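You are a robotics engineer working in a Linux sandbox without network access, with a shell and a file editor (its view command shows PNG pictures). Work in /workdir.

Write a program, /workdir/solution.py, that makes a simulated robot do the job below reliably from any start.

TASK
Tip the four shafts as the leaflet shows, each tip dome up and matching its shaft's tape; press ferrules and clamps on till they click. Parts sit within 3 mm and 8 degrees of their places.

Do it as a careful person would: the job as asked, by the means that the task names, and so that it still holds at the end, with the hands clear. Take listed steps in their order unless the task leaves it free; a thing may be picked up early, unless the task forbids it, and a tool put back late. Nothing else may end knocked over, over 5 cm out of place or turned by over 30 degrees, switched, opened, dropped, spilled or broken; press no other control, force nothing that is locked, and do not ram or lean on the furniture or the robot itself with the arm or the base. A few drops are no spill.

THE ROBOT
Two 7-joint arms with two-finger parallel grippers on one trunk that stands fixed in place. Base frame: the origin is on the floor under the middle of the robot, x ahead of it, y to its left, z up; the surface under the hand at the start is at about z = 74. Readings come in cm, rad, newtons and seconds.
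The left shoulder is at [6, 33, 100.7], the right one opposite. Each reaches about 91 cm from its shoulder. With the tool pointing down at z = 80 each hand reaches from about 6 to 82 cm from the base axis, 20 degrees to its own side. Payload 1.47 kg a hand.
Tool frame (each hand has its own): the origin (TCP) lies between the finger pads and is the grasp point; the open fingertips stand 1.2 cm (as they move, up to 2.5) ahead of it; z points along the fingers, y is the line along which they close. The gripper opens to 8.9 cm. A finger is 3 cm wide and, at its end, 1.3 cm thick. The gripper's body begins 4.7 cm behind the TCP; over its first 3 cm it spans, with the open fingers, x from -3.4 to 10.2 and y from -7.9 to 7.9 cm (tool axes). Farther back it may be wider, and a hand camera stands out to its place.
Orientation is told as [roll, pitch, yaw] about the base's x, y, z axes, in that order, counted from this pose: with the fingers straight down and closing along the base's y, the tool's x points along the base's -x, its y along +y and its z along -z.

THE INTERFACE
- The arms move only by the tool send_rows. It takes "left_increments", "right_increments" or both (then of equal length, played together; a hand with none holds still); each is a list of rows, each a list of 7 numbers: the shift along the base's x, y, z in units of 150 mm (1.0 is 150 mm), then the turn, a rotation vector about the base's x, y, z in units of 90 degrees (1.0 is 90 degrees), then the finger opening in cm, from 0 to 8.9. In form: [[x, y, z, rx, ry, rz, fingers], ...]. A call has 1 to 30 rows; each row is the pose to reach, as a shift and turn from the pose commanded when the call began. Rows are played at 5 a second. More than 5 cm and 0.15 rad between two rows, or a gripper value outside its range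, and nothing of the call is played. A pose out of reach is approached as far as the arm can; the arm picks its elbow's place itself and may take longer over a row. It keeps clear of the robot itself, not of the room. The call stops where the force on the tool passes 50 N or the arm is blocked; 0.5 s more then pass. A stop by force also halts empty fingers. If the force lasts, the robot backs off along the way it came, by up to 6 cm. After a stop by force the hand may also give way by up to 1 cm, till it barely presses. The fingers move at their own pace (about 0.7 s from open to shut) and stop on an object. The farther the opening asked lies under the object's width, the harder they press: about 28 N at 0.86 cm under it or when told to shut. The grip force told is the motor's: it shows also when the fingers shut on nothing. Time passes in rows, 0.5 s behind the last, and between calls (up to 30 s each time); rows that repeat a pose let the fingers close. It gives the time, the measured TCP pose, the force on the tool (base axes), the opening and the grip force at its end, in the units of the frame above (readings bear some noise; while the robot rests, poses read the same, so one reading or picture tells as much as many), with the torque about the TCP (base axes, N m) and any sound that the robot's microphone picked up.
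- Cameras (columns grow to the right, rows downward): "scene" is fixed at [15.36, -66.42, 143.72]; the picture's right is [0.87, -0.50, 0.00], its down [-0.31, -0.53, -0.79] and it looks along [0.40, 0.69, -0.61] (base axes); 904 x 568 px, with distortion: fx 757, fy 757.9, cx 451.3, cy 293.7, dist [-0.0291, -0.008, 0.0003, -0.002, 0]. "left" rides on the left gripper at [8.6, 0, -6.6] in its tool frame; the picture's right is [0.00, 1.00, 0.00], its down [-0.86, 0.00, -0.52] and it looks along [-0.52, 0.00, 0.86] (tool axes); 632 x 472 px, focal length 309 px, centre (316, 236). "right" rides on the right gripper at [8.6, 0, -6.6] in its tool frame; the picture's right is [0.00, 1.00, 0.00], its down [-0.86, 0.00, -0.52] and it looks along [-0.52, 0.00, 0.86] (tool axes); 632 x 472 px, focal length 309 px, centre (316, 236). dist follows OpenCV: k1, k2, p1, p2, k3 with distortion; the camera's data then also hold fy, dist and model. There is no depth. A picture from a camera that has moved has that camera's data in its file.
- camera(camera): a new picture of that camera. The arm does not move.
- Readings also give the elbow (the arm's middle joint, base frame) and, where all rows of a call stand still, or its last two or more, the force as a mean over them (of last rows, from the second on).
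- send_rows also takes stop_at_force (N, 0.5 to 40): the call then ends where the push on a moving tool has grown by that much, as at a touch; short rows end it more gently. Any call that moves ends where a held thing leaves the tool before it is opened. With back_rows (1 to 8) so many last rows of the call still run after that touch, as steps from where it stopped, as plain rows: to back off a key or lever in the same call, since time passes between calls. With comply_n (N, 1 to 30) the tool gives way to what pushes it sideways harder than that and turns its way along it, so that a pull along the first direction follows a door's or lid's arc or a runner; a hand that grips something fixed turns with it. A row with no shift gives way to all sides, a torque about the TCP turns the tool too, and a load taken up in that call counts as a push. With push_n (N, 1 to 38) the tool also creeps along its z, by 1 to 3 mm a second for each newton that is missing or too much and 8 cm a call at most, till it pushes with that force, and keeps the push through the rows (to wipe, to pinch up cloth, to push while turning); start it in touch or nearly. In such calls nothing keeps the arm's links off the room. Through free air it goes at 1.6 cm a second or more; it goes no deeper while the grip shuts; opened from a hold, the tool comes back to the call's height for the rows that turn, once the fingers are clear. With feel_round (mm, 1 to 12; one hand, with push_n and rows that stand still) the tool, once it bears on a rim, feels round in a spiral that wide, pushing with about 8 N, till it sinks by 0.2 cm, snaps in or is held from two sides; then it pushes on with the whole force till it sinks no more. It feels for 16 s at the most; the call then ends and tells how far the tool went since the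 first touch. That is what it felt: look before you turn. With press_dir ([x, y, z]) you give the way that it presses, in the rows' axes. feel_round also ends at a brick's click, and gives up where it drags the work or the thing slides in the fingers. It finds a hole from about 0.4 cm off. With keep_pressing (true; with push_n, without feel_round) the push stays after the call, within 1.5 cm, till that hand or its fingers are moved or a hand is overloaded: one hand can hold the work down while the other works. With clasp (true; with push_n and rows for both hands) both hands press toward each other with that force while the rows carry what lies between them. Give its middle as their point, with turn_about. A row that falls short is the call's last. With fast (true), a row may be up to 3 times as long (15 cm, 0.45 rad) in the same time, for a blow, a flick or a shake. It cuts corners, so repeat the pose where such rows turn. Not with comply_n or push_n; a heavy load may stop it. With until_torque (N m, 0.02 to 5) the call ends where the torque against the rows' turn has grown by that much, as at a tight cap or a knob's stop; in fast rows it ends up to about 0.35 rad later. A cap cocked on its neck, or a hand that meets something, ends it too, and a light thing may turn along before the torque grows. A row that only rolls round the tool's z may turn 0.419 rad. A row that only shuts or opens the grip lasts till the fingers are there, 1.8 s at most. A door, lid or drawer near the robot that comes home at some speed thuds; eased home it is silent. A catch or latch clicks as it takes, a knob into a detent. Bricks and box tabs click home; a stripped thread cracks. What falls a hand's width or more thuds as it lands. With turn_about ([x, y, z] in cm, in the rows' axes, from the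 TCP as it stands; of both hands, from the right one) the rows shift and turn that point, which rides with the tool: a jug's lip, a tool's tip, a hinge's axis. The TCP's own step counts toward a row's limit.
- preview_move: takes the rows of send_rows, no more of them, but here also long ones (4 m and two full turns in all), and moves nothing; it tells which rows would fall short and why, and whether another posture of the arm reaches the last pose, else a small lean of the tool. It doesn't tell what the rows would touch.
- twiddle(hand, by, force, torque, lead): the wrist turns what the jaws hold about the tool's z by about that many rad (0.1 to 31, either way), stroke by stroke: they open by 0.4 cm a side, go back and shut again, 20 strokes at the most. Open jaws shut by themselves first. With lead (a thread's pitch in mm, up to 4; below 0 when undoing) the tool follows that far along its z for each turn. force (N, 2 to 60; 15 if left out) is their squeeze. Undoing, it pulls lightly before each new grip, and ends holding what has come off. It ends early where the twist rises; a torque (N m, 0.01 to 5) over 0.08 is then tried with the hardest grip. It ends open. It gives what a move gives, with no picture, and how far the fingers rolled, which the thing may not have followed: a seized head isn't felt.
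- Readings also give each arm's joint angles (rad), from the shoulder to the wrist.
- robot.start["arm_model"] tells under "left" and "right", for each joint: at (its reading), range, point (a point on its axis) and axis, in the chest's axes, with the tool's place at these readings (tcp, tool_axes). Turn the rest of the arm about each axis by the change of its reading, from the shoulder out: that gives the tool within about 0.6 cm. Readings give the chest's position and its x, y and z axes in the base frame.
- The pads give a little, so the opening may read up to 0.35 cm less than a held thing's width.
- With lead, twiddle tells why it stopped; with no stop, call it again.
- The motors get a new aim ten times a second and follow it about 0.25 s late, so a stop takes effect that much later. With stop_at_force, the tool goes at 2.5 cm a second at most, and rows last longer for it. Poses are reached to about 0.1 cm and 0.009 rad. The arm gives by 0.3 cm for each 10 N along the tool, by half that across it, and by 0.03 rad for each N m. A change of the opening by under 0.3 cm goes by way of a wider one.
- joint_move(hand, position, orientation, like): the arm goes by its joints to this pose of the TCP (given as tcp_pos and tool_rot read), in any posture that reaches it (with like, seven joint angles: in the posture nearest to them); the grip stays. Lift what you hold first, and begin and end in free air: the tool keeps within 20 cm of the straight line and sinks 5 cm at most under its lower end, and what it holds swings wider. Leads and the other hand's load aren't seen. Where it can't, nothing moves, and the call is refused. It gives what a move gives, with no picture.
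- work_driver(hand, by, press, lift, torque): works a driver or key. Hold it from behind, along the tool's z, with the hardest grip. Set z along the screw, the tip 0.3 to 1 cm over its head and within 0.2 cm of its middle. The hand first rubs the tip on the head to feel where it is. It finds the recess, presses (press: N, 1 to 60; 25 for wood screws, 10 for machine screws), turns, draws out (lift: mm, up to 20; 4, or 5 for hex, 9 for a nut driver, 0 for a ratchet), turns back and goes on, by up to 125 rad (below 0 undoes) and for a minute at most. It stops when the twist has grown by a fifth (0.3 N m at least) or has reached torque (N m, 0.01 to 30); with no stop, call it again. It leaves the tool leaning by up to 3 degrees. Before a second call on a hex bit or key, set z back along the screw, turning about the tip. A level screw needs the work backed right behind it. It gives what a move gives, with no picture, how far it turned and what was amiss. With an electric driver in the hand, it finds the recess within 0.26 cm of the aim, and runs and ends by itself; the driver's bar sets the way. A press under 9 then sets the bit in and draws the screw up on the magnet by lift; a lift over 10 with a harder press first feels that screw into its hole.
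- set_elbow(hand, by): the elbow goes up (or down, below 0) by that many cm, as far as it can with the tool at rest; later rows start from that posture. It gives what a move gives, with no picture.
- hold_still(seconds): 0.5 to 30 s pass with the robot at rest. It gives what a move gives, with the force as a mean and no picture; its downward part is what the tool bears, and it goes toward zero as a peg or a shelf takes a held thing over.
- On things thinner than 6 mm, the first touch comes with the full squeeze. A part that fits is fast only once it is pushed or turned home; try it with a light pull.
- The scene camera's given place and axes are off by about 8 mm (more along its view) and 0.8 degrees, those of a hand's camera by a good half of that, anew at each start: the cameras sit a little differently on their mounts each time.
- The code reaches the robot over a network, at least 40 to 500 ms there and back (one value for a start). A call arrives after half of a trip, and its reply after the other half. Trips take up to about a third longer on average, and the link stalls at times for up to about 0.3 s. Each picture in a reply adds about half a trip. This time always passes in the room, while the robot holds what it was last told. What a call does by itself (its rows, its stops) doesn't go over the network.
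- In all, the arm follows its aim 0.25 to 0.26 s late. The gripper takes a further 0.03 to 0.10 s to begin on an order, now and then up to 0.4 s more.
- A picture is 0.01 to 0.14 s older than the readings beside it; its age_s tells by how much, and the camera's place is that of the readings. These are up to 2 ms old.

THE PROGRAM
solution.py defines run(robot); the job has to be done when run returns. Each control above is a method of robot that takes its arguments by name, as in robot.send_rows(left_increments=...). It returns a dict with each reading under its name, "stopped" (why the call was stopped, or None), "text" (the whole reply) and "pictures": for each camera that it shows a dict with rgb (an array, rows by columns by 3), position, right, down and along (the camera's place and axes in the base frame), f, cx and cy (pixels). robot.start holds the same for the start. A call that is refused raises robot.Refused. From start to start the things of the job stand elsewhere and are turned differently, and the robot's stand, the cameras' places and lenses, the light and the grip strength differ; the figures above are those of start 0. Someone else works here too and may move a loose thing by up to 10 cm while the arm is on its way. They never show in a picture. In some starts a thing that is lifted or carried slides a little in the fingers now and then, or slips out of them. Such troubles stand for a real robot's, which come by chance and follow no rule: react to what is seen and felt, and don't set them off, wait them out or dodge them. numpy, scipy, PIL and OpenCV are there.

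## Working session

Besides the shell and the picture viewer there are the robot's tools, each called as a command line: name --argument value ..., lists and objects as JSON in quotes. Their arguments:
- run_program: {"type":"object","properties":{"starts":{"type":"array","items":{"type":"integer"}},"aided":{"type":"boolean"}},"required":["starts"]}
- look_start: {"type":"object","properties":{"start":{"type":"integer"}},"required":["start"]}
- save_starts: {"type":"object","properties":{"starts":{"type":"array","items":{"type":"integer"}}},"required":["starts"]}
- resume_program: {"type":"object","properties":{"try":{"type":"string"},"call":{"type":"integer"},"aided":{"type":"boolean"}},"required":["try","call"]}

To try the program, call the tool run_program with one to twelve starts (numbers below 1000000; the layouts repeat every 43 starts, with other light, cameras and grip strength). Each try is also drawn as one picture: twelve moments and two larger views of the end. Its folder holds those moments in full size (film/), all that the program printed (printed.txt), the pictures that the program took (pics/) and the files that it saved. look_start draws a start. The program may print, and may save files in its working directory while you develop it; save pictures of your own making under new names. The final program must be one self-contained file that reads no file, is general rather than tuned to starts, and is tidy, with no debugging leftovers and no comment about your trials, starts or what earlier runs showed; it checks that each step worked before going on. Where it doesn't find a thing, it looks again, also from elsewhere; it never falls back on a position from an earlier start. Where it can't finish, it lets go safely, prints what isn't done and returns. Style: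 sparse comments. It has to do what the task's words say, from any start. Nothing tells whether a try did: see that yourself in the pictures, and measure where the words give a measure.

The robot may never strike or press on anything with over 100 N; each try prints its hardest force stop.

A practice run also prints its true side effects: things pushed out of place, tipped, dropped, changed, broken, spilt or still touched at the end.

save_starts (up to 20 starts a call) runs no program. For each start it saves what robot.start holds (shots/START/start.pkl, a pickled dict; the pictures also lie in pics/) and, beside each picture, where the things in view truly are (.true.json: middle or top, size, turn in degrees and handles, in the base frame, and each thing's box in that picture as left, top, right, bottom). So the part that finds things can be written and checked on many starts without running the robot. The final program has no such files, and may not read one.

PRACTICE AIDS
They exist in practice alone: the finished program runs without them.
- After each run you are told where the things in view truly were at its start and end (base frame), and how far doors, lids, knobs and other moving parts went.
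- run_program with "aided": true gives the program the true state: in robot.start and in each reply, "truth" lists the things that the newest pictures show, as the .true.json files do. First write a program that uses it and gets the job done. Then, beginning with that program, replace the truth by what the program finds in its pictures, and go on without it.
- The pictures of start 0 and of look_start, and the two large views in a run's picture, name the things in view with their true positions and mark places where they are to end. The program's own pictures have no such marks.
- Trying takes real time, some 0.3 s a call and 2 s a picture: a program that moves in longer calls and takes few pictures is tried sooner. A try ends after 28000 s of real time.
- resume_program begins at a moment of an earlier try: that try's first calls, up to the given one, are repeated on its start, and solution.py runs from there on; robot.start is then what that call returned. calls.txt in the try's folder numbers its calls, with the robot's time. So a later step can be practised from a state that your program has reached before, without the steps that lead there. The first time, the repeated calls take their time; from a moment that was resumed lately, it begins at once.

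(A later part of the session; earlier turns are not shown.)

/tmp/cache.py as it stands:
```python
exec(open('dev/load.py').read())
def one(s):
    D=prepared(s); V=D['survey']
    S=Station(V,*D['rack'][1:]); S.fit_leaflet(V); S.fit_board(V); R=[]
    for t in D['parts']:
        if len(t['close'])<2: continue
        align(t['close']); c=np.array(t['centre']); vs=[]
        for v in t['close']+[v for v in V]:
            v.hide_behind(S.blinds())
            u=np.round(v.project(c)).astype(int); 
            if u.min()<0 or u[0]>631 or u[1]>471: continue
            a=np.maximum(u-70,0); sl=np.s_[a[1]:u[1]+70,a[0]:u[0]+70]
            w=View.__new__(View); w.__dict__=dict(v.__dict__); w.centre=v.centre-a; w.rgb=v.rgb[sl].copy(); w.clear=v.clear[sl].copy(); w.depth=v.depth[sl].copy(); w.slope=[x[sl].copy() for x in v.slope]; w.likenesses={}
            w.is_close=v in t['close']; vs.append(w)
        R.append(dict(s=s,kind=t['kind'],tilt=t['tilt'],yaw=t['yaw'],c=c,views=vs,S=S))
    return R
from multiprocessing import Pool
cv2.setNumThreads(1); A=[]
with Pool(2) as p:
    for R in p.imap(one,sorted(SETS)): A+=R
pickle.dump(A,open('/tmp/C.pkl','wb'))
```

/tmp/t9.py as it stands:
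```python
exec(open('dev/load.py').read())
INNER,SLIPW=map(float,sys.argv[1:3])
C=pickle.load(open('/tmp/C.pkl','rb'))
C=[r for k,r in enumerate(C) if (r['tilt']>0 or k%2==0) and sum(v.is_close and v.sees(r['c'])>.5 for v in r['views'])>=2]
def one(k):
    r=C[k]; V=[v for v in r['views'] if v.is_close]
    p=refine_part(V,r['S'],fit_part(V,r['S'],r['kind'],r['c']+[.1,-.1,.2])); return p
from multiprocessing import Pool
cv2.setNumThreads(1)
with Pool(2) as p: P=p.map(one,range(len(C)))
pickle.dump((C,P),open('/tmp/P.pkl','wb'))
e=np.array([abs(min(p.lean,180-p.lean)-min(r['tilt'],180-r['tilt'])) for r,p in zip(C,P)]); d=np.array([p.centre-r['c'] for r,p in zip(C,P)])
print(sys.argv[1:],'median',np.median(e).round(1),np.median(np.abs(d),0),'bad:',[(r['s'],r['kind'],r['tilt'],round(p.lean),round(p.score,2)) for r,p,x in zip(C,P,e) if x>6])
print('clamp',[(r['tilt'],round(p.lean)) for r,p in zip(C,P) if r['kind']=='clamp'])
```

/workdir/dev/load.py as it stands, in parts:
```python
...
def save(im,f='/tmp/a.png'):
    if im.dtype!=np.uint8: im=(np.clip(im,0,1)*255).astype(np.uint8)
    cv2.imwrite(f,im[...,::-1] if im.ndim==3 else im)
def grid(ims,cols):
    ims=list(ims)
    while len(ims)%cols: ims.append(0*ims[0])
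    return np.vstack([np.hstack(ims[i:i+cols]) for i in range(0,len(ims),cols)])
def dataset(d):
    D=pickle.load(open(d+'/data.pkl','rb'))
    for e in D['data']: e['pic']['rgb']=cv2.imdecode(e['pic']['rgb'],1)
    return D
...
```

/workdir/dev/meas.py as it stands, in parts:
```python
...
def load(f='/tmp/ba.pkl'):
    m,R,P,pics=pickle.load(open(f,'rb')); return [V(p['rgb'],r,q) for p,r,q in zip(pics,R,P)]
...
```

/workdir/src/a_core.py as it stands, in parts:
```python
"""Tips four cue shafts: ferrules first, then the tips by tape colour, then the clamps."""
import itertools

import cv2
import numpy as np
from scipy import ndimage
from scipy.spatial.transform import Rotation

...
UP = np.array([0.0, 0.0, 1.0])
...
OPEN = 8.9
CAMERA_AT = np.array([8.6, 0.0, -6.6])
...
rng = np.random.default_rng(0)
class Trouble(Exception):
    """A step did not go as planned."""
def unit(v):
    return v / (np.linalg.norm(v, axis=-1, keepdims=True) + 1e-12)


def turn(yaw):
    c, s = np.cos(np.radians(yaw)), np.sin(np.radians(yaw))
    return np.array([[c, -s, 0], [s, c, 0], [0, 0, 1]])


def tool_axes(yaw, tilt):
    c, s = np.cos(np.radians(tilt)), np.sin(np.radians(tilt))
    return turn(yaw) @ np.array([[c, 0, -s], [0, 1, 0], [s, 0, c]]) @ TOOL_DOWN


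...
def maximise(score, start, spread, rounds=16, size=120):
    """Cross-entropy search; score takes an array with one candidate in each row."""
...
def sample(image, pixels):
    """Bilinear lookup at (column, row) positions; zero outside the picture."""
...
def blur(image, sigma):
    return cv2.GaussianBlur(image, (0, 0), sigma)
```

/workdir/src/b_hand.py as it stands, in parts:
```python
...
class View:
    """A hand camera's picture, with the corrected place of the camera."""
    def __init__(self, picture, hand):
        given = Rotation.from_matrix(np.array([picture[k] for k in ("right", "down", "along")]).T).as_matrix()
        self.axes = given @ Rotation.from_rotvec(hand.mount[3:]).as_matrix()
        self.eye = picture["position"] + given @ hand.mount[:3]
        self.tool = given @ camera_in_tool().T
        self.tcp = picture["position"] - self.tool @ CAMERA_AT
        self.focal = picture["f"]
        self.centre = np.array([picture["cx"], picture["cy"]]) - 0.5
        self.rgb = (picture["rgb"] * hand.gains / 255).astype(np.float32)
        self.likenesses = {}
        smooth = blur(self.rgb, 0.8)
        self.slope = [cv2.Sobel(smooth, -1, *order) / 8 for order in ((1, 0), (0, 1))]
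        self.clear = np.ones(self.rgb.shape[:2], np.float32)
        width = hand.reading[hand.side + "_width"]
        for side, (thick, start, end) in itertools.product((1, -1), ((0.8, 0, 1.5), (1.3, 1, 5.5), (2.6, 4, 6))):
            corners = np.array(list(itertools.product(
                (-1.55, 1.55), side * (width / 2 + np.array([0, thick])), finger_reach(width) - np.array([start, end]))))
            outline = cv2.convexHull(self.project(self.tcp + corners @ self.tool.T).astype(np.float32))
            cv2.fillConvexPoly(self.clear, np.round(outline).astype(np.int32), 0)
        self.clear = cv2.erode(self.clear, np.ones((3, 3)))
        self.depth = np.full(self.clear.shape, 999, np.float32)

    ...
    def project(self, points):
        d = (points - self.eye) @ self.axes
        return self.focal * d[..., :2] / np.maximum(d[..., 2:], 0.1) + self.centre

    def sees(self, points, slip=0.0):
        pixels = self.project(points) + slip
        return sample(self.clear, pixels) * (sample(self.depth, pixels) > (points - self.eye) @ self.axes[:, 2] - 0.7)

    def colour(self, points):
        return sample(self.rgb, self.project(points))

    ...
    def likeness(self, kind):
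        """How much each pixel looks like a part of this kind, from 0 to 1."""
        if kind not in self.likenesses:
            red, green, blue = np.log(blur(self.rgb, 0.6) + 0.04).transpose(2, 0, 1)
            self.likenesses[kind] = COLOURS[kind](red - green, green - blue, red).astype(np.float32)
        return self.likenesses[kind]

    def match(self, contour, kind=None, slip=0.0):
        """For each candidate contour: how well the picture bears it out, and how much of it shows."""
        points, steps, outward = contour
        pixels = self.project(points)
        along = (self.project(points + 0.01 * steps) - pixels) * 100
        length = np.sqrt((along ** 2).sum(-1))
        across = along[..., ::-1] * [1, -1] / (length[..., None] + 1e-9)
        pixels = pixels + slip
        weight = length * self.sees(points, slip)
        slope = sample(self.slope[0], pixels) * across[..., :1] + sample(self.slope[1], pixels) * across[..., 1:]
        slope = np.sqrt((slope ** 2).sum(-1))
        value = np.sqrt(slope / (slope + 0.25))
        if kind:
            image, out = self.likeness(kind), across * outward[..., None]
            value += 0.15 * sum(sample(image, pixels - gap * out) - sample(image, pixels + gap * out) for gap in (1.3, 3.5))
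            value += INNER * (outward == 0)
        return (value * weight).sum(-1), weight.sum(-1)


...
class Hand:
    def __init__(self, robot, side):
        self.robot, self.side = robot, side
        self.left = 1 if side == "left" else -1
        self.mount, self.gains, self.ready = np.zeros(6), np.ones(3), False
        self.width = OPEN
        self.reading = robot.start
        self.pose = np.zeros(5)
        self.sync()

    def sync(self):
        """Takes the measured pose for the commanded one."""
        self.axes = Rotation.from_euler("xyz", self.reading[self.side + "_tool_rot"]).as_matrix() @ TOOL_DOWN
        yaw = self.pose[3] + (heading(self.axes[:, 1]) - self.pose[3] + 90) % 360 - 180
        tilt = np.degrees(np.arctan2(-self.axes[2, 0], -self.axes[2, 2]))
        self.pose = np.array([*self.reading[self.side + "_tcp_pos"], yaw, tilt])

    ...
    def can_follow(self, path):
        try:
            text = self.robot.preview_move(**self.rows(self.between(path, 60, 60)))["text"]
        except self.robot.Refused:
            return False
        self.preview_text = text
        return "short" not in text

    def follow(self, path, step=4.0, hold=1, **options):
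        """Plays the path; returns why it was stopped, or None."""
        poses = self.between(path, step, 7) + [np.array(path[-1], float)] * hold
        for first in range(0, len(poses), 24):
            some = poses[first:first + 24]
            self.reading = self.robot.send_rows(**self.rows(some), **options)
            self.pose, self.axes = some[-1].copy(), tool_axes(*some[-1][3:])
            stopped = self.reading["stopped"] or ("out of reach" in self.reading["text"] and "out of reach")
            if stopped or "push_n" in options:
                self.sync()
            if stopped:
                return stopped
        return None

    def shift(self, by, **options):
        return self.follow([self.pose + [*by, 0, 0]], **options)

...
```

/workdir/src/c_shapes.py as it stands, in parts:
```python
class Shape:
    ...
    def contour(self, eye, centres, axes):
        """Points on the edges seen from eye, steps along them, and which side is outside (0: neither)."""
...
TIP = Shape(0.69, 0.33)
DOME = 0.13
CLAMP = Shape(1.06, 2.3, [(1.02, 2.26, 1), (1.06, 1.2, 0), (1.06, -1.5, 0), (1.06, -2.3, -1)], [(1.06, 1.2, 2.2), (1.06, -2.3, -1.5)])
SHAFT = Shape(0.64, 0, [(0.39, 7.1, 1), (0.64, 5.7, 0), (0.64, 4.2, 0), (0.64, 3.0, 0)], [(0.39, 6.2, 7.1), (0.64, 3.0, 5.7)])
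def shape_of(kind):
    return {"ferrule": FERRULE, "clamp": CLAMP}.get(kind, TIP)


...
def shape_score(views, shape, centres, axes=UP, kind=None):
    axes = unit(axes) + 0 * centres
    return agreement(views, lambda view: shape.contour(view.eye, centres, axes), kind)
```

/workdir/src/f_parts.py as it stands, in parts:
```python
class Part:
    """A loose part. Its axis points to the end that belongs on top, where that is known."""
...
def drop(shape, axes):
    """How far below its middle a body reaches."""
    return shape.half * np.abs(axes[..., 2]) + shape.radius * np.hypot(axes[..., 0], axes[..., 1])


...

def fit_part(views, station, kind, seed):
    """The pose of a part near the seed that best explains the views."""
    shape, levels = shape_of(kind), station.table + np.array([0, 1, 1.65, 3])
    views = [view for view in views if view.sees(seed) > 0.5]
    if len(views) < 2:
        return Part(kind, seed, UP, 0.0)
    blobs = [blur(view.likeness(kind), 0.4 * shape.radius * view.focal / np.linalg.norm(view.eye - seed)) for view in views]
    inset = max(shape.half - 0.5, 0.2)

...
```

View /tmp/a.png

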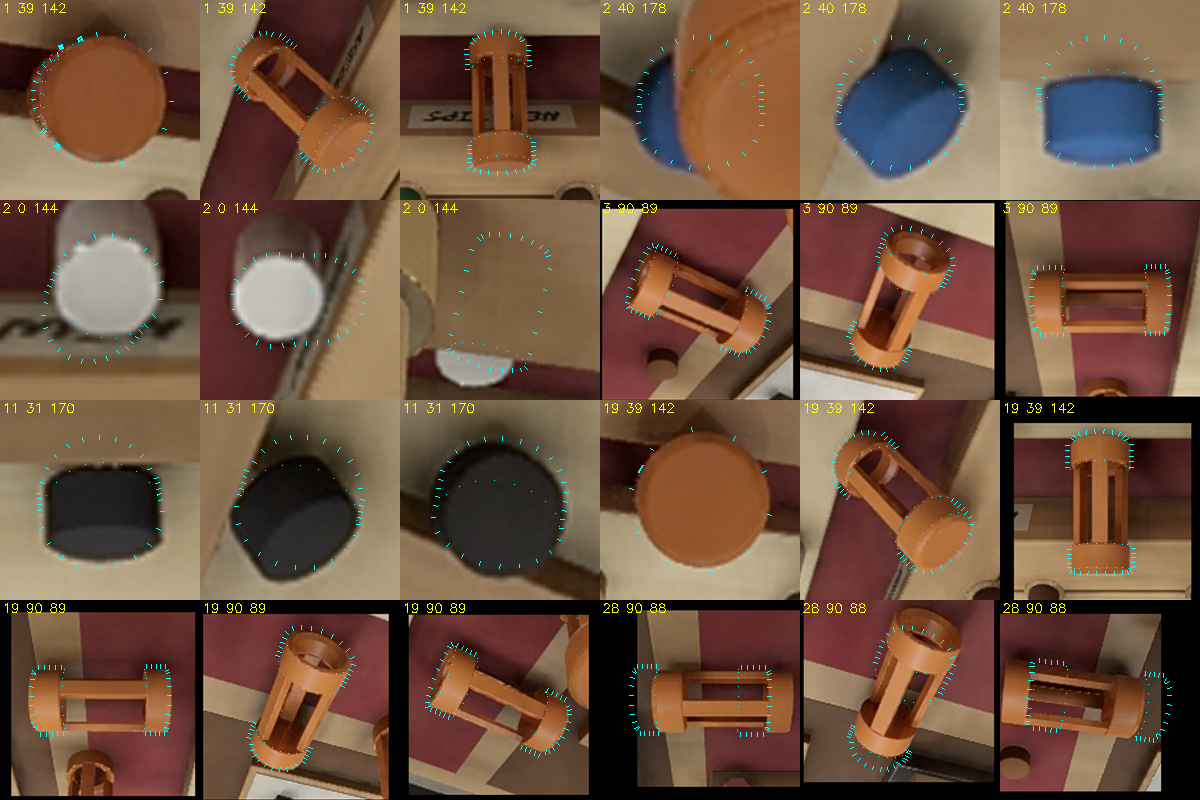

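```bash
cd /workdir && python3 - <<'E'
p='src/b_hand.py'; s=open(p).read()
s=s.replace('''            value += INNER * (outward == 0)
''','')
open(p,'w').write(s)
p='src/f_parts.py'; s=open(p).read()
s=s[:s.index('def fit_part(')]+'''def evidence(views, station, kind, poses, slips=None):
    """How much outline the views bear out for each pose, less a little for hovering in the air."""
    shape, axes = shape_of(kind), unit(poses[:, 3:6])
    total = size = 0
    for k, view in enumerate(views):
        scale = view.focal / np.linalg.norm(view.eye - poses[:, :3].mean(0))
        borne, shown = view.match(shape.contour(view.eye, poses[:, :3], axes), kind, 0 if slips is None else scale * slips[:, k, None])
        total, size = total + borne - BASE * shown, size + scale * (7 * shape.radius + 4 * shape.half) * (1.4 if shape is CLAMP else 1)
    hover = np.abs((poses[:, 2] - drop(shape, axes))[:, None] - station.table - [0, 1, 1.65, 3]).min(1)
    return total / size - 0.06 * np.clip(hover - 0.1, 0, 0.4)


def judged(views, kind, pose):
    return Part(kind, pose[:3], unit(pose[3:6]), shape_score(views, shape_of(kind), pose[None, :3], pose[3:6], kind)[0])


def fit_part(views, station, kind, seed):
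    """The pose of a part near the seed that best explains the views."""
    shape = shape_of(kind)
    views = [view for view in views if view.sees(seed) > 0.5]
    if len(views) < 2:
        return Part(kind, seed, UP, 0.0)
    blobs = [blur(view.likeness(kind), 0.4 * shape.radius * view.focal / np.linalg.norm(view.eye - seed)) for view in views]
    inset = max(shape.half - 0.5, 0.2)

    def filled(poses):
        spine = poses[:, None, :3] + np.array([[-inset], [0], [inset]]) * unit(poses[:, None, 3:])
        return np.mean([sample(blob, view.project(spine)) for view, blob in zip(views, blobs)], (0, 2))

    def score(poses):
        return evidence(views, station, kind, poses) + 0.1 * np.minimum(filled(poses) - 0.5, 0)

    axes = rng.standard_normal((6000, 3))
    axes[:1000] *= [0, 0, 1]
    axes[1000:3000] *= [1, 1, 0]
    axes = unit(axes)
    poses = np.hstack([seed + inset * rng.uniform(-1.3, 1.3, (6000, 1)).clip(-1, 1) * axes + 0.25 * rng.standard_normal(axes.shape), axes])
    fill, fits = filled(poses), []
    spread = np.array([0.15, 0.15, 0.2] + [0.1 / shape.half ** 0.7] * 3)
    for family, free, tries in ((slice(0, 1000), [0, 0, 0], 1), (slice(1000, 3000), [1, 1, 0], 1), (slice(3000, None), [1, 1, 1], 2)):
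        some = poses[family][np.argsort(-fill[family])[:250]]
        scores = score(some)
        for _ in range(tries):
            start = some[scores.argmax()]
            fits.append(maximise(score, start, spread * [1, 1, 1, *free], 9, 70))
            scores[np.abs(some[:, 3:] @ start[3:]) > 0.9] -= 0.1
    pose, _ = max(fits, key=lambda fit: fit[1])
    return judged(views, kind, maximise(score, [*pose[:3], *unit(pose[3:])], [0.05] * 6, 8, 70)[0])


def refine_part(views, station, part):
    """Fits the pose anew from close views, each of which may be a little out of register."""
    def score(poses):
        slips = poses[:, 6:].reshape(len(poses), -1, 2)
        return evidence(views, station, part.kind, poses, slips) - SLIPW * (slips ** 2).mean((1, 2))

    def polish(pose, reach, rounds):
        return maximise(score, pose, reach * np.array([0.1] * 3 + [0.15 / part.shape.half ** 0.5] * 3 + [0.04] * 2 * len(views)), rounds, 140)

    starts = [part.axis] + ([unit(part.axis + 0.6 * turn(yaw)[0]) for yaw in (0, 90, 180, 270)] if part.shape is TIP else [-part.axis])
    pose, _ = max((polish([*part.centre, *axis] + [0, 0] * len(views), 1, 9) for axis in starts), key=lambda fit: fit[1])
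    return judged(views, part.kind, polish(pose, 0.4, 10)[0])
'''
open(p,'w').write(s)
E
sed -i 's/^INNER,SLIPW/BASE,SLIPW/' /tmp/t9.py; sed -i 's/np.maximum(u-70,0); sl=np.s_\[a\[1\]:u\[1\]+70,a\[0\]:u\[0\]+70\]/np.maximum(u-95,0); sl=np.s_[a[1]:u[1]+95,a[0]:u[0]+95]/' /tmp/cache.py
export OMP_NUM_THREADS=1; python3 /tmp/cache.py; for a in "0.2 1.2" "0.3 1.2" "0.4 1.2"; do python3 /tmp/t9.py $a; done
```

```text
['0.2', '1.2'] median 1.2 [0.05 0.06 0.1 ] bad: [(2, 'blue', 40, 3, np.float64(0.44)), (8, 'green', 0, 8, np.float64(0.43)), (14, 'blue', 90, 147, np.float64(0.43))]
clamp [(39, 142), (90, 89), (39, 142), (39, 142), (90, 89), (0, 0), (0, 179), (90, 93)]
['0.3', '1.2'] median 1.2 [0.05 0.05 0.11] bad: [(2, 'blue', 40, 4, np.float64(0.47)), (8, 'green', 0, 171, np.float64(0.44))]
clamp [(39, 142), (90, 89), (39, 142), (39, 142), (90, 89), (0, 0), (0, 179), (90, 90)]
['0.4', '1.2'] median 1.1 [0.05 0.06 0.1 ] bad: [(2, 'blue', 40, 178, np.float64(0.46)), (14, 'blue', 90, 33, np.float64(0.43)), (28, 'black', 37, 8, np.float64(0.46))]
clamp [(39, 142), (90, 89), (39, 142), (39, 142), (90, 89), (0, 0), (0, 179), (90, 90)]
```

```bash
cd /workdir && sed -i 's/BASE \* shown/0.3 * shown/; s/SLIPW \*/1.2 */' src/f_parts.py && export OMP_NUM_THREADS=1 && python3 /tmp/t9.py 0.3 1.2 > /dev/null; cat > /tmp/t11.py <<'E'
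exec(open('dev/load.py').read())
C,P=pickle.load(open('/tmp/P.pkl','rb')); ims=[]
for r,p in zip(C,P):
    if r['kind']!='clamp' or r['tilt']==0: continue
    a=p.axis*(np.sign(p.axis[2]) if r['tilt']<80 else 1)
    v=min((v for v in r['views'] if v.is_close),key=lambda v:abs(unit(v.eye-p.centre)@a))
    to=v.eye-p.centre; to=unit(to-(to@a)*a); b=np.cross(a,to)
    h=np.arange(-2.8,2.8,.01); an=np.radians(np.arange(-75,75,1.))
    pts=p.centre+h[None,:,None]*a+1.06*(np.cos(an)[:,None,None]*to+np.sin(an)[:,None,None]*b)
    im=(np.clip(v.colour(pts),0,1)**.8*255).astype(np.uint8).copy()
    for x in np.arange(-2.5,2.6,.5): cv2.line(im,(int(round((x+2.8)*100)),0),(int(round((x+2.8)*100)),12),(0,255,255))
    cv2.putText(im,f"{r['s']} {r['tilt']} {unit(v.eye-p.centre)@a:.2f}",(200,40),0,.5,(255,255,0)); ims.append(im)
save(grid(ims,2))
E
python3 /tmp/t11.py
```

```text
(no output)
```

View /tmp/a.png

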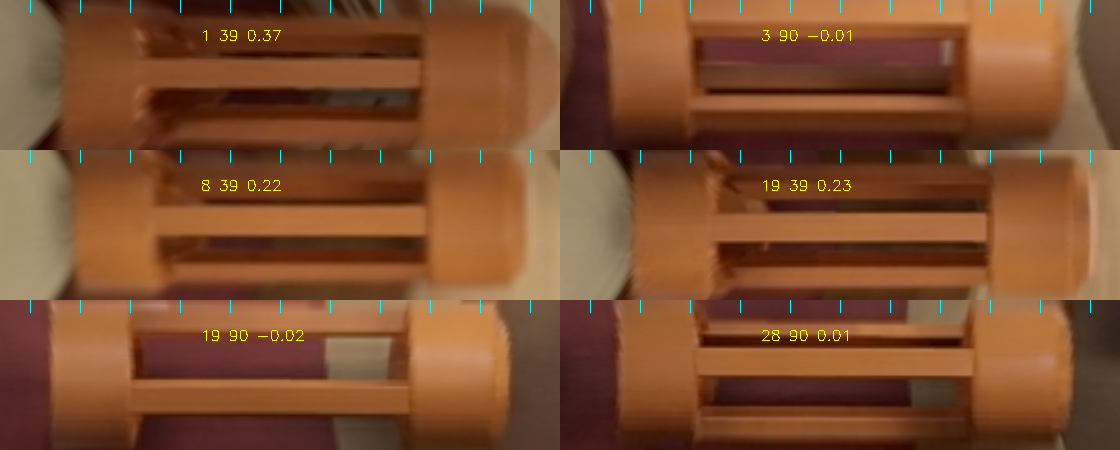

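```bash
cd /workdir && python3 - <<'E'
p='src/c_shapes.py'; s=open(p).read()
s=s.replace("[(1.02, 2.26, 1), (1.06, 1.2, 0), (1.06, -1.5, 0), (1.06, -2.3, -1)], [(1.06, 1.2, 2.2), (1.06, -2.3, -1.5)])","[(1.02, 2.24, 1), (1.06, 1.28, 0), (1.06, -1.5, 0), (1.06, -2.3, -1)], [(1.06, 1.28, 2.16), (1.06, -2.3, -1.5)])")
open(p,'w').write(s)
p='src/f_parts.py'; s=open(p).read()
s=s.replace('''    return judged(views, part.kind, polish(pose, 0.4, 10)[0])
''','''    pose, _ = polish(pose, 0.4, 10)
    for view, slip in zip(views, pose[6:].reshape(-1, 2)):
        view.centre = view.centre + slip * view.focal / np.linalg.norm(view.eye - pose[:3])
    return judged(views, part.kind, pose)
''')
open(p,'w').write(s)
E
cat > /tmp/t9.py <<'E'
exec(open('dev/load.py').read())
C=pickle.load(open('/tmp/C.pkl','rb'))
C=[r for k,r in enumerate(C) if sum(v.is_close and v.sees(r['c'])>.5 for v in r['views'])>=2]
def one(k):
    r=C[k]; V=r['views']=[v for v in r['views'] if v.is_close]
    p=refine_part(V,r['S'],fit_part(V,r['S'],r['kind'],r['c']+[.1,-.1,.2])); return r,p
from multiprocessing import Pool
cv2.setNumThreads(1)
with Pool(2) as p: C,P=zip(*p.map(one,range(len(C))))
pickle.dump((C,P),open('/tmp/P.pkl','wb'))
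e=np.array([abs(min(p.lean,180-p.lean)-min(r['tilt'],180-r['tilt'])) for r,p in zip(C,P)]); d=np.array([p.centre-r['c'] for r,p in zip(C,P)])
print(sys.argv[1:],'median',np.median(e).round(1),np.median(np.abs(d),0),'bad:',[(r['s'],r['kind'],r['tilt'],round(p.lean),float(round(p.score,2))) for r,p,x in zip(C,P,e) if x>6])
print('clamp',[(r['tilt'],round(p.lean)) for r,p in zip(C,P) if r['kind']=='clamp'])
E
cat > /tmp/t12.py <<'E'
exec(open('dev/load.py').read())
C,P=pickle.load(open('/tmp/P.pkl','rb')); ims=[]
g=np.linspace(-1,1,21); G=np.stack(np.meshgrid(g,g),-1); G=G[np.hypot(G[...,0],G[...,1])<=1]
def face(v,p,a,frac):
    x=unit(np.cross(a,[.6,.8,.1])); y=np.cross(a,x)
    pts=p.centre+a*p.shape.half+frac*p.shape.radius*(G[:,:1]*x+G[:,1:]*y)
    if unit(v.eye-p.centre)@a<.35 or v.sees(pts).mean()<.95: return None
    return np.log(v.colour(pts).max(1)+.02)
out={}
for r,p in zip(C,P):
    if p.score<.33: continue
    res=[]
    for a in (p.axis*np.sign(p.axis[2]),-p.axis*np.sign(p.axis[2])):
        F=[f for v in r['views'] if (f:=face(v,p,a,.72 if p.shape is TIP else .8)) is not None]
        if not F: continue
        if p.shape is TIP:
            X=np.column_stack([G,(G**2).sum(1),np.ones(len(G))]); co=np.array([np.linalg.lstsq(X,f,rcond=None)[0][:3] for f in F])
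            m=np.median(co,0); res.append(f"{100*np.hypot(*m[:2]):.1f}/{100*m[2]:.1f}")
        else: res.append('/'.join(f"{100*np.median(np.abs(f-np.median(f))):.0f}" for f in F))
    out.setdefault((r['kind'],r['tilt'] if r['tilt'] in (0,90,180) else 40),[]).append(f"{r['s']}:"+'|'.join(res))
for k in sorted(out): print(k,' '.join(out[k]))
E
export OMP_NUM_THREADS=1; python3 /tmp/t9.py; python3 /tmp/t12.py
```

```text
[] median 1.1 [0.05 0.05 0.1 ] bad: [(2, 'blue', 40, 174, 0.47), (8, 'green', 0, 171, 0.45), (28, 'ferrule', 0, 136, 0.28)]
clamp [(39, 142), (90, 90), (0, 0), (39, 142), (39, 142), (0, 179), (90, 89), (0, 0), (0, 180), (0, 0), (90, 90)]
('black', 0) 1:3/4/4 2:4/3/2 3:6/5/3 7:2/4/2 8:3/5/6 13:5/4/4 14:3/4/5 15:3/3/3 19:8/3/3 23:2/4/3
('black', 40) 11:2/3/6 27:3/4 28:5/6
('black', 180) 17:1/1/2
('blue', 0) 1:5/2/1 3:6/3/4 7:1/3/5 8:3/3/5 11:1/2/3 13:3/3/1 15:4/2/6 17:4/3/6 19:2/3/2 27:3/3/4 28:3/3/4
('blue', 40) 2:6/9/8
('blue', 90) 14:23|4
('blue', 180) 23:2/1/1
('brown', 0) 1:6/2/4 2:2/2/2 3:2/1/1 7:7/4 8:2/4/2 11:2/2/1 13:7/4/4 15:5/2/3 17:1/3/2 19:7/4/4 23:3/6 27:3/3/3 28:5/3/2
('brown', 180) 14:5/1/9
('clamp', 0) 3:2/1/7 19:3/1/2 23:1/1/1 23:1/1/2 27:2/1/2
('clamp', 40) 1:1/1/6 8:1/1 19:1/1
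('clamp', 90) 3:22 19:14 28:9
('ferrule', 0) 1:3/2/1 1:1/1/2 2:1/0/2 2:3/1 3:3/1/1 7:1/1/1 7:0/0/1 8:1/0/0 8:2/0/1 11:0/1/0 11:1/0/1 13:0/0/0 13:1/1 14:1/3 14:3/1/1 15:0/1/2 15:1/1/1 17:1/0/1 19:2/0/2 27:2/1/0 28:0/1/1
('ferrule', 90) 8: 13:10 23:15|6 27: 28:11
('green', 0) 1:2/2/5 2:5/3/6 3:2/2/2 8:2/3/3 11:3/1/3 13:5/3/4 14:1/1/2 17:1/2/5 19:2/2/1 23:2/1/4 28:2/2/2
('green', 40) 15:5/4/6
('green', 90) 27:15|13
('green', 180) 7:1/2/0
```

```bash
cd /workdir && sed -i "s/p.shape is TIP/p.kind in TIP_COLOURS/g; s/^for k in sorted(out): print/for k in sorted(out):\n  if k[0] in TIP_COLOURS: print/" /tmp/t12.py && OMP_NUM_THREADS=1 python3 /tmp/t12.py; cat > /tmp/t13.py <<'E'
exec(open('dev/load.py').read())
C,P=pickle.load(open('/tmp/P.pkl','rb')); ims=[]
g=np.linspace(-1.15,1.15,70); G=np.stack(np.meshgrid(g,g),-1); n={}
for r,p in sorted(zip(C,P),key=lambda x:(x[0]['kind'],-x[0]['tilt'])):
    if p.kind not in TIP_COLOURS or r['tilt'] not in (0,180): continue
    n[p.kind]=n.get(p.kind,0)+1
    if n[p.kind]>6: continue
    row=[]
    for v in r['views']:
        L=np.log(v.colour(p.centre+[0,0,.36]+.69*np.dstack([G,0*G[...,0]])).sum(-1)+.02); L=L-np.median(L[20:50,20:50]); im=np.clip(128+L*500,0,255).astype(np.uint8); im=cv2.cvtColor(im,8)
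        cv2.putText(im,f"{r['s']} {r['tilt']}",(0,10),0,.35,(255,255,0)); row.append(im)
    ims+=row+[0*row[0]]*(3-len(row))
save(grid(ims,18))
E
OMP_NUM_THREADS=1 python3 /tmp/t13.py
```

```text
('black', 0) 1:7.0/-5.7 2:5.4/-5.2 3:9.9/-4.1 7:7.1/-5.7 8:10.4/-3.6 13:9.6/-3.8 14:8.4/-5.1 15:5.0/-5.7 19:9.3/-4.5 23:4.1/-5.1
('black', 40) 11:8.3/-3.4 27:6.8/-4.9 28:10.7/-2.1
('black', 180) 17:2.0/0.5
('blue', 0) 1:3.6/-4.3 3:7.1/-3.6 7:5.2/-2.1 8:6.7/-2.8 11:3.0/-3.9 13:5.7/-2.7 15:4.6/-3.2 17:6.8/-2.3 19:5.3/-3.1 27:10.7/-5.8 28:6.9/-3.3
('blue', 40) 2:30.0/-14.8
('blue', 90) 14:52.0/11.1|10.0/-1.6
('blue', 180) 23:0.5/0.3
('brown', 0) 1:4.8/0.4 2:4.3/-4.1 3:2.6/-4.2 7:10.7/-4.7 8:5.5/-4.2 11:3.2/-3.6 13:7.8/-2.5 15:4.7/-3.1 17:2.1/-3.4 19:9.9/-3.0 23:9.0/-6.0 27:7.1/-1.8 28:6.7/-3.6
('brown', 180) 14:7.6/0.8
('green', 0) 1:6.4/-1.2 2:5.4/-1.3 3:4.2/-3.2 8:7.4/-2.3 11:2.8/-2.6 13:6.0/-1.7 14:1.8/-2.0 17:3.9/-1.9 19:3.7/-2.5 23:4.5/-2.9 28:4.8/-3.4
('green', 40) 15:12.0/-4.2
('green', 90) 27:34.4/3.7|33.1/-6.4
('green', 180) 7:1.0/-0.1
```

View /tmp/a.png

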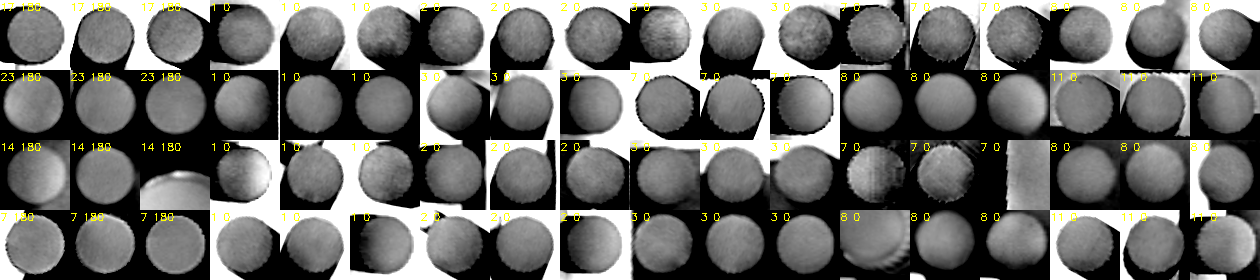

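```bash
cd /workdir && sed -n 1,200p runs/007_start4/printed.txt | cut -c1-420 | head -40; grep -n "feel_round" runs/007_start4/calls.txt | cut -c1-300 | head -5
```

```text
(no output)
```

```bash
cd /workdir && ls runs/007_start4 runs/007_start4/pics | head -30; head -c 2500 runs/007_start4/log.txt; cat dev/meas.py | head -30
```

```text
runs/007_start4:
calls.txt
film
film.png
log.txt
log_left.pkl
log_right.pkl
pics
printed.txt
solution.py

runs/007_start4/pics:
000_left.json
000_left.png
000_right.json
000_right.png
000_scene.json
000_scene.png
008_right.json
008_right.png
013_left.json
013_left.png
015_left.json
015_left.png
016_right.json
016_right.png
024_right.json
024_right.png
026_right.json
026_right.png
go [ 35.  40. 105.] err [ 0.1  -0.13  0.18] ang [-0.11 -0.11 -0.06] F [1.0, -0.1, -0.6] [0.02, 0.0, 0.0] w 8.9 0.1 None t 1.9 []
go [ 40.  36. 104.] err [ 0.16 -0.04  0.18] ang [-0.14 -0.17  0.21] F [0.0, -0.1, 0.3] [-0.01, -0.02, 0.0] w 8.9 0.0 None t 5.1 []
--- ferrule 0 (0, 0)
go [ 35.2 -15.   88. ] err [ 0.07 -0.09  0.08] ang [-0.06  0.11  0.  ] F [-0.1, -0.1, 0.0] [0.0, 0.03, -0.02] w 2.91 0.1 None t 6.9 []
go [ 35.2 -15.   77.4] err [ 0.18 -0.03  0.04] ang [ 0.06  0.11 -0.  ] F [-0.2, -0.1, 0.1] [0.0, 0.01, 0.01] w 2.91 0.1 None t 9.0 []
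go [ 35.2 -15.   77.4] err [ 0.19 -0.01  0.03] ang [ 0.06  0.11 -0.  ] F [-0.3, -0.1, -0.2] [0.01, 0.01, -0.02] w 1.28 20.9 None t 10.8 []
go [ 35.2 -15.   88. ] err [0.08 0.17 0.14] ang [0.06 0.11 0.06] F [-0.2, -0.8, -0.5] [-0.03, 0.01, 0.01] w 1.28 21.2 None t 12.3 []
go [ 42.    0.  105.1] err [ 0.03 -0.01  0.05] ang [ 0.   -0.06  0.1 ] F [-0.2, -0.2, 0.3] [0.02, -0.01, 0.0] w 1.28 20.7 None t 15.6 []
go [42.   14.99 93.38] err [ 0.09  0.1  -0.06] ang [ 0.02  0.02 -0.04] F [0.7, 0.7, 0.1] [0.03, 0.0, 0.01] w 8.9 0.0 None t 18.4 []
go [42.    2.99 93.38] err [ 0.17 -0.3   0.17] ang [ 0.13  0.07 -0.04] F [0.3, 0.1, 0.9] [0.04, -0.03, 0.0] w 8.9 0.0 None t 20.1 []
[0.96, 0.148, -0.763, 2.484, 1.702, 1.401, -2.571] [1.707, 0.051, -0.991, 1.765, 0.044, 1.347, -0.867]
go [42.   14.99 93.38] err [ 0.24 -0.05  0.26] ang [ 0.07  0.05 -0.04] F [-0.4, -0.5, 0.1] [0.02, 0.01, 0.01] w 8.9 0.0 None t 21.7 []
go [ 40.  36. 104.] err [0.14 0.08 0.05] ang [-0.08 -0.34  0.19] F [-0.5, -0.4, 1.2] [0.0, -0.05, 0.06] w 8.9 0.0 None t 24.4 []
go [42.  0. 90.] err [0.08 0.   0.07] ang [0.06 0.   0.11] F [1.0, -0.6, -0.3] [-0.01, -0.01, 0.02] w 1.28 21.5 None t 27.6 []
go [ 54.3 -10.5  88. ] err [0.34 0.16 0.05] ang [ 0.06  0.11 -0.  ] F [-0.7, 0.6, -1.3] [-0.03, 0.03, 0.02] w 1.28 20.7 None t 29.3 []
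go [ 54.3 -10.5  84.9] err [ 0.22 -0.02  0.14] ang [-0.06  0.   -0.  ] F [0.7, -1.1, -0.5] [-0.01, 0.05, 0.0] w 1.28 20.9 None t 30.4 []
go [ 54.3 -10.5  82.8] err [ 0.25 -0.07  0.36] ang [-0.06 -0.    0.11] F [1.1, 0.0, -1.8] [-0.01, -0.03, 0.04] w 1.28 21.4 stopped in row 11 (right hand): the force on the tool changed by as much as was asked; the commanded pose now lies on the row's line, as far along as the tool got t 33.4 ['heard: snap', "stopped in row 11 (right hand): the force on the tool changed by as much as was asked; the commanded pose now lies on the row's line, as far along as the tool got"]
go [ 54.55 -10.57  81.96] err [0.07import pickle,numpy as np,cv2
from scipy.ndimage import map_coordinates
from scipy.optimize import minimize
np.set_printoptions(suppress=True,precision=3,linewidth=200)
class V:
    def __init__(s,rgb,R,P):
        s.rgb,s.R,s.P=rgb,R,P; g=cv2.GaussianBlur(rgb.astype(np.float32),(0,0),.8)
        s.gx=cv2.Sobel(g,-1,1,0)/8; s.gy=cv2.Sobel(g,-1,0,1)/8
    def pr(s,X):
        d=(X-s.P)@s.R; return 309*d[...,:2]/d[...,2:]+[315.5,235.5]
    def edge(s,X,T):
        u=s.pr(X); t=s.pr(X+.01*T)-u; t/=np.linalg.norm(t,axis=1)[:,None]
        f=lambda G:np.stack([map_coordinates(G[...,c],u.T[::-1],order=1) for c in range(3)],1)
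        return np.sqrt(np.linalg.norm(f(s.gx)*t[:,1:]-f(s.gy)*t[:,:1],axis=1))
def ring(v,c,r,z,part='all',n=24):
    d=v.P[:2]-c; p0=np.arctan2(d[1],d[0]); w=np.arccos(min(1,r/np.linalg.norm(d)))
    ph=p0+(np.linspace(-np.pi,np.pi,n,endpoint=False) if part=='all' else np.linspace(-w,w,n//2))
    return np.c_[c[0]+r*np.cos(ph),c[1]+r*np.sin(ph),0*ph+z],np.c_[-np.sin(ph),np.cos(ph),0*ph]
def sides(v,c,r,z0,z1,n=8):
    d=v.P[:2]-c; p0=np.arctan2(d[1],d[0]); w=np.arccos(min(1,r/np.linalg.norm(d)))
    ph=np.repeat([p0-w,p0+w],n); z=np.tile(np.linspace(z0,z1,n),2)
    return np.c_[c[0]+r*np.cos(ph),c[1]+r*np.sin(ph),z],np.tile([0,0,1.],(2*n,1))
def fit(views,model,x0,sd):
    def sc(x):
        t=0
        for v in views:
            X,T=map(np.vstack,zip(*model(v,x))); t+=v.edge(X,T).mean()
        return t/len(views)
    rng=np.random.default_rng(0); x=np.array(x0,float); sd=np.array(sd,float)
    for it in range(22):
```

```bash
cd /workdir && python3 - <<'E'
p='src/a_core.py'; s=open(p).read()
s=s.replace('''import itertools

import cv2
import numpy as np
from scipy import ndimage
''','''import heapq
import itertools

import cv2
import numpy as np
''')
s+='''

def cheapest(options, surcharge):
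    """Yields (cost, option) pairs, cheapest first; each option's surcharge is only worked out when needed."""
    heap = [(cost, k, False, option) for k, (cost, option) in enumerate(options)]
    heapq.heapify(heap)
    while heap:
        cost, k, final, option = heapq.heappop(heap)
        if final:
            yield cost, option
        elif (extra := surcharge(option)) < np.inf:
            heapq.heappush(heap, (cost + extra, k, True, option))
'''
open(p,'w').write(s)

p='src/b_hand.py'; s=open(p).read()
s=s.replace('''        self.width = OPEN
        self.reading''','''        self.width, self.load, self.snapped = OPEN, None, False
        self.reading''')
s=s.replace('''        self.preview_text = text
''','''        if "short" in text: note("  preview", path[-1], text[:260])  # DEV
''')
s=s.replace('''            self.pose, self.axes = some[-1].copy()''','''            self.snapped |= "heard: snap" in self.reading["text"]
            if self.reading["stopped"] or "heard" in self.reading["text"] or "push_n" in options: note("  rows", options, self.reading["t"], self.reading[self.side + "_tcp_pos"], self.reading[self.side + "_force"], brief(self.reading["text"]))  # DEV
            self.pose, self.axes = some[-1].copy()''')
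s=s.replace('''            if stopped or "push_n" in options:
                self.sync()
            if stopped:
                return stopped
''','''            if stopped or "push_n" in options:
                self.sync()
            if stopped:
                return stopped
''')
s=s[:s.index('    def shift(self')]+'''    def move(self, path, **options):
        if stopped := self.follow(path, **options):
            raise Trouble(f"a move was stopped: {stopped}")

    def shift(self, by, **options):
        self.move([self.pose + [*by, 0, 0]], **options)

    def lower(self, by, step=0.15, force=4):
        """Goes down until something is touched, and says whether it was."""
        return bool(self.follow([self.pose - [0, 0, by, 0, 0]], step=step, stop_at_force=force))

    def grip(self, width):
        self.width = min(width, OPEN)
        self.follow([self.pose], hold=2)
        return self.opening

    @property
    def opening(self):
        return self.reading[self.side + "_width"]

    def picture(self):
        reply = self.robot.camera(camera=self.side)
        keep(self, reply)  # DEV
        return reply["pictures"][self.side]

    def look(self):
        return View(self.picture(), self)


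def camera_pose(eye, yaw, tilt):
    return np.array([*(eye - tool_axes(yaw, tilt) @ CAMERA_AT), yaw, tilt])
'''
s=s.replace('''        width = hand.reading[hand.side + "_width"]
''','''        width = picture["opening"]
''').replace('''        return reply["pictures"][self.side]''','''        return dict(reply["pictures"][self.side], opening=self.opening)''')
open(p,'w').write(s)
E
sed -i "s/for e in D\['data'\]: e\['pic'\]\['rgb'\]=cv2.imdecode(e\['pic'\]\['rgb'\],1)/for e in D['data']: e['pic']['rgb']=cv2.imdecode(e['pic']['rgb'],1); e['pic']['opening']=8.9/" dev/load.py
grep -h -o "stopped in row[^\"]*" runs/007_start4/log.txt | sed 's/row [0-9]*/row N/' | cut -c1-200 | sort | uniq -c; grep -a "feel\|felt\|spiral\|sank" runs/007_start4/log.txt | cut -c150-700 | head -5
```

```text
      1 stopped in row N (right hand): it sank and bears again, or is held from two sides; the commanded pose is now the measured one t 107.8 ['the right tool went since the first touch: [-0.02, -0.44, -1.37]
      1 stopped in row N (right hand): it sank and bears again, or is held from two sides; the commanded pose is now the measured one t 296.3 ['the right tool went since the first touch: [-0.01, -0.15, -2.55]
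      1 stopped in row N (right hand): it sank and bears again, or is held from two sides; the commanded pose is now the measured one t 56.8 ['the right tool went since the first touch: [-0.21, -0.31, -1.39]'
      1 stopped in row N (right hand): it sank and bears again, or is held from two sides; the commanded pose is now the measured one t 84.4 ['the right tool went since the first touch: [-0.27, -0.16, -1.41]'
     16 stopped in row N (right hand): the force on the tool changed by as much as was asked; the commanded pose now lies on the row's line, as far along as the tool got
      1 stopped in row N (right hand): the force on the tool changed by as much as was asked; the commanded pose now lies on the row's line, as far along as the tool got t 102.2 [
      1 stopped in row N (right hand): the force on the tool changed by as much as was asked; the commanded pose now lies on the row's line, as far along as the tool got t 143.2 [
      1 stopped in row N (right hand): the force on the tool changed by as much as was asked; the commanded pose now lies on the row's line, as far along as the tool got t 174.6 [
      1 stopped in row N (right hand): the force on the tool changed by as much as was asked; the commanded pose now lies on the row's line, as far along as the tool got t 205.2 [
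      1 stopped in row N (right hand): the force on the tool changed by as much as was asked; the commanded pose now lies on the row's line, as far along as the tool got t 236.3 [
      1 stopped in row N (right hand): the force on the tool changed by as much as was asked; the commanded pose now lies on the row's line, as far along as the tool got t 272.6 ['heard: snap', 
      1 stopped in row N (right hand): the force on the tool changed by as much as was asked; the commanded pose now lies on the row's line, as far along as the tool got t 274.9 [
      1 stopped in row N (right hand): the force on the tool changed by as much as was asked; the commanded pose now lies on the row's line, as far along as the tool got t 292.0 [
      1 stopped in row N (right hand): the force on the tool changed by as much as was asked; the commanded pose now lies on the row's line, as far along as the tool got t 298.4 [
      1 stopped in row N (right hand): the force on the tool changed by as much as was asked; the commanded pose now lies on the row's line, as far along as the tool got t 315.8 [
      1 stopped in row N (right hand): the force on the tool changed by as much as was asked; the commanded pose now lies on the row's line, as far along as the tool got t 33.4 ['heard: snap', 
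      1 stopped in row N (right hand): the force on the tool changed by as much as was asked; the commanded pose now lies on the row's line, as far along as the tool got t 338.0 [
      1 stopped in row N (right hand): the force on the tool changed by as much as was asked; the commanded pose now lies on the row's line, as far along as the tool got t 356.3 [
      1 stopped in row N (right hand): the force on the tool changed by as much as was asked; the commanded pose now lies on the row's line, as far along as the tool got t 51.8 [
      1 stopped in row N (right hand): the force on the tool changed by as much as was asked; the commanded pose now lies on the row's line, as far along as the tool got t 78.3 [
      1 stopped in row N (right hand): the force on the tool changed by as much as was asked; the commanded pose now lies on the row's line, as far along as the tool got t 87.8 [
      1 stopped in row N (right hand): the held thing left the tool; the commanded pose is now the measured one t 347.6 ['stopped in row 2 (right hand): the held thing left the tool; the commanded pose is now
): it sank and bears again, or is held from two sides; the commanded pose is now the measured one t 56.8 ['the right tool went since the first touch: [-0.21, -0.31, -1.39]', 'heard: snap', 'stopped in row 2 (right hand): it sank and bears again, or is held from two sides; the commanded pose is now the measured one']
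): it sank and bears again, or is held from two sides; the commanded pose is now the measured one t 84.4 ['the right tool went since the first touch: [-0.27, -0.16, -1.41]', 'heard: snap', 'stopped in row 2 (right hand): it sank and bears again, or is held from two sides; the commanded pose is now the measured one']
d): it sank and bears again, or is held from two sides; the commanded pose is now the measured one t 107.8 ['the right tool went since the first touch: [-0.02, -0.44, -1.37]', 'heard: snap', 'stopped in row 2 (right hand): it sank and bears again, or is held from two sides; the commanded pose is now the measured one']
and): it sank and bears again, or is held from two sides; the commanded pose is now the measured one t 296.3 ['the right tool went since the first touch: [-0.01, -0.15, -2.55]', 'heard: snap', 'stopped in row 2 (right hand): it sank and bears again, or is held from two sides; the commanded pose is now the measured one']
```

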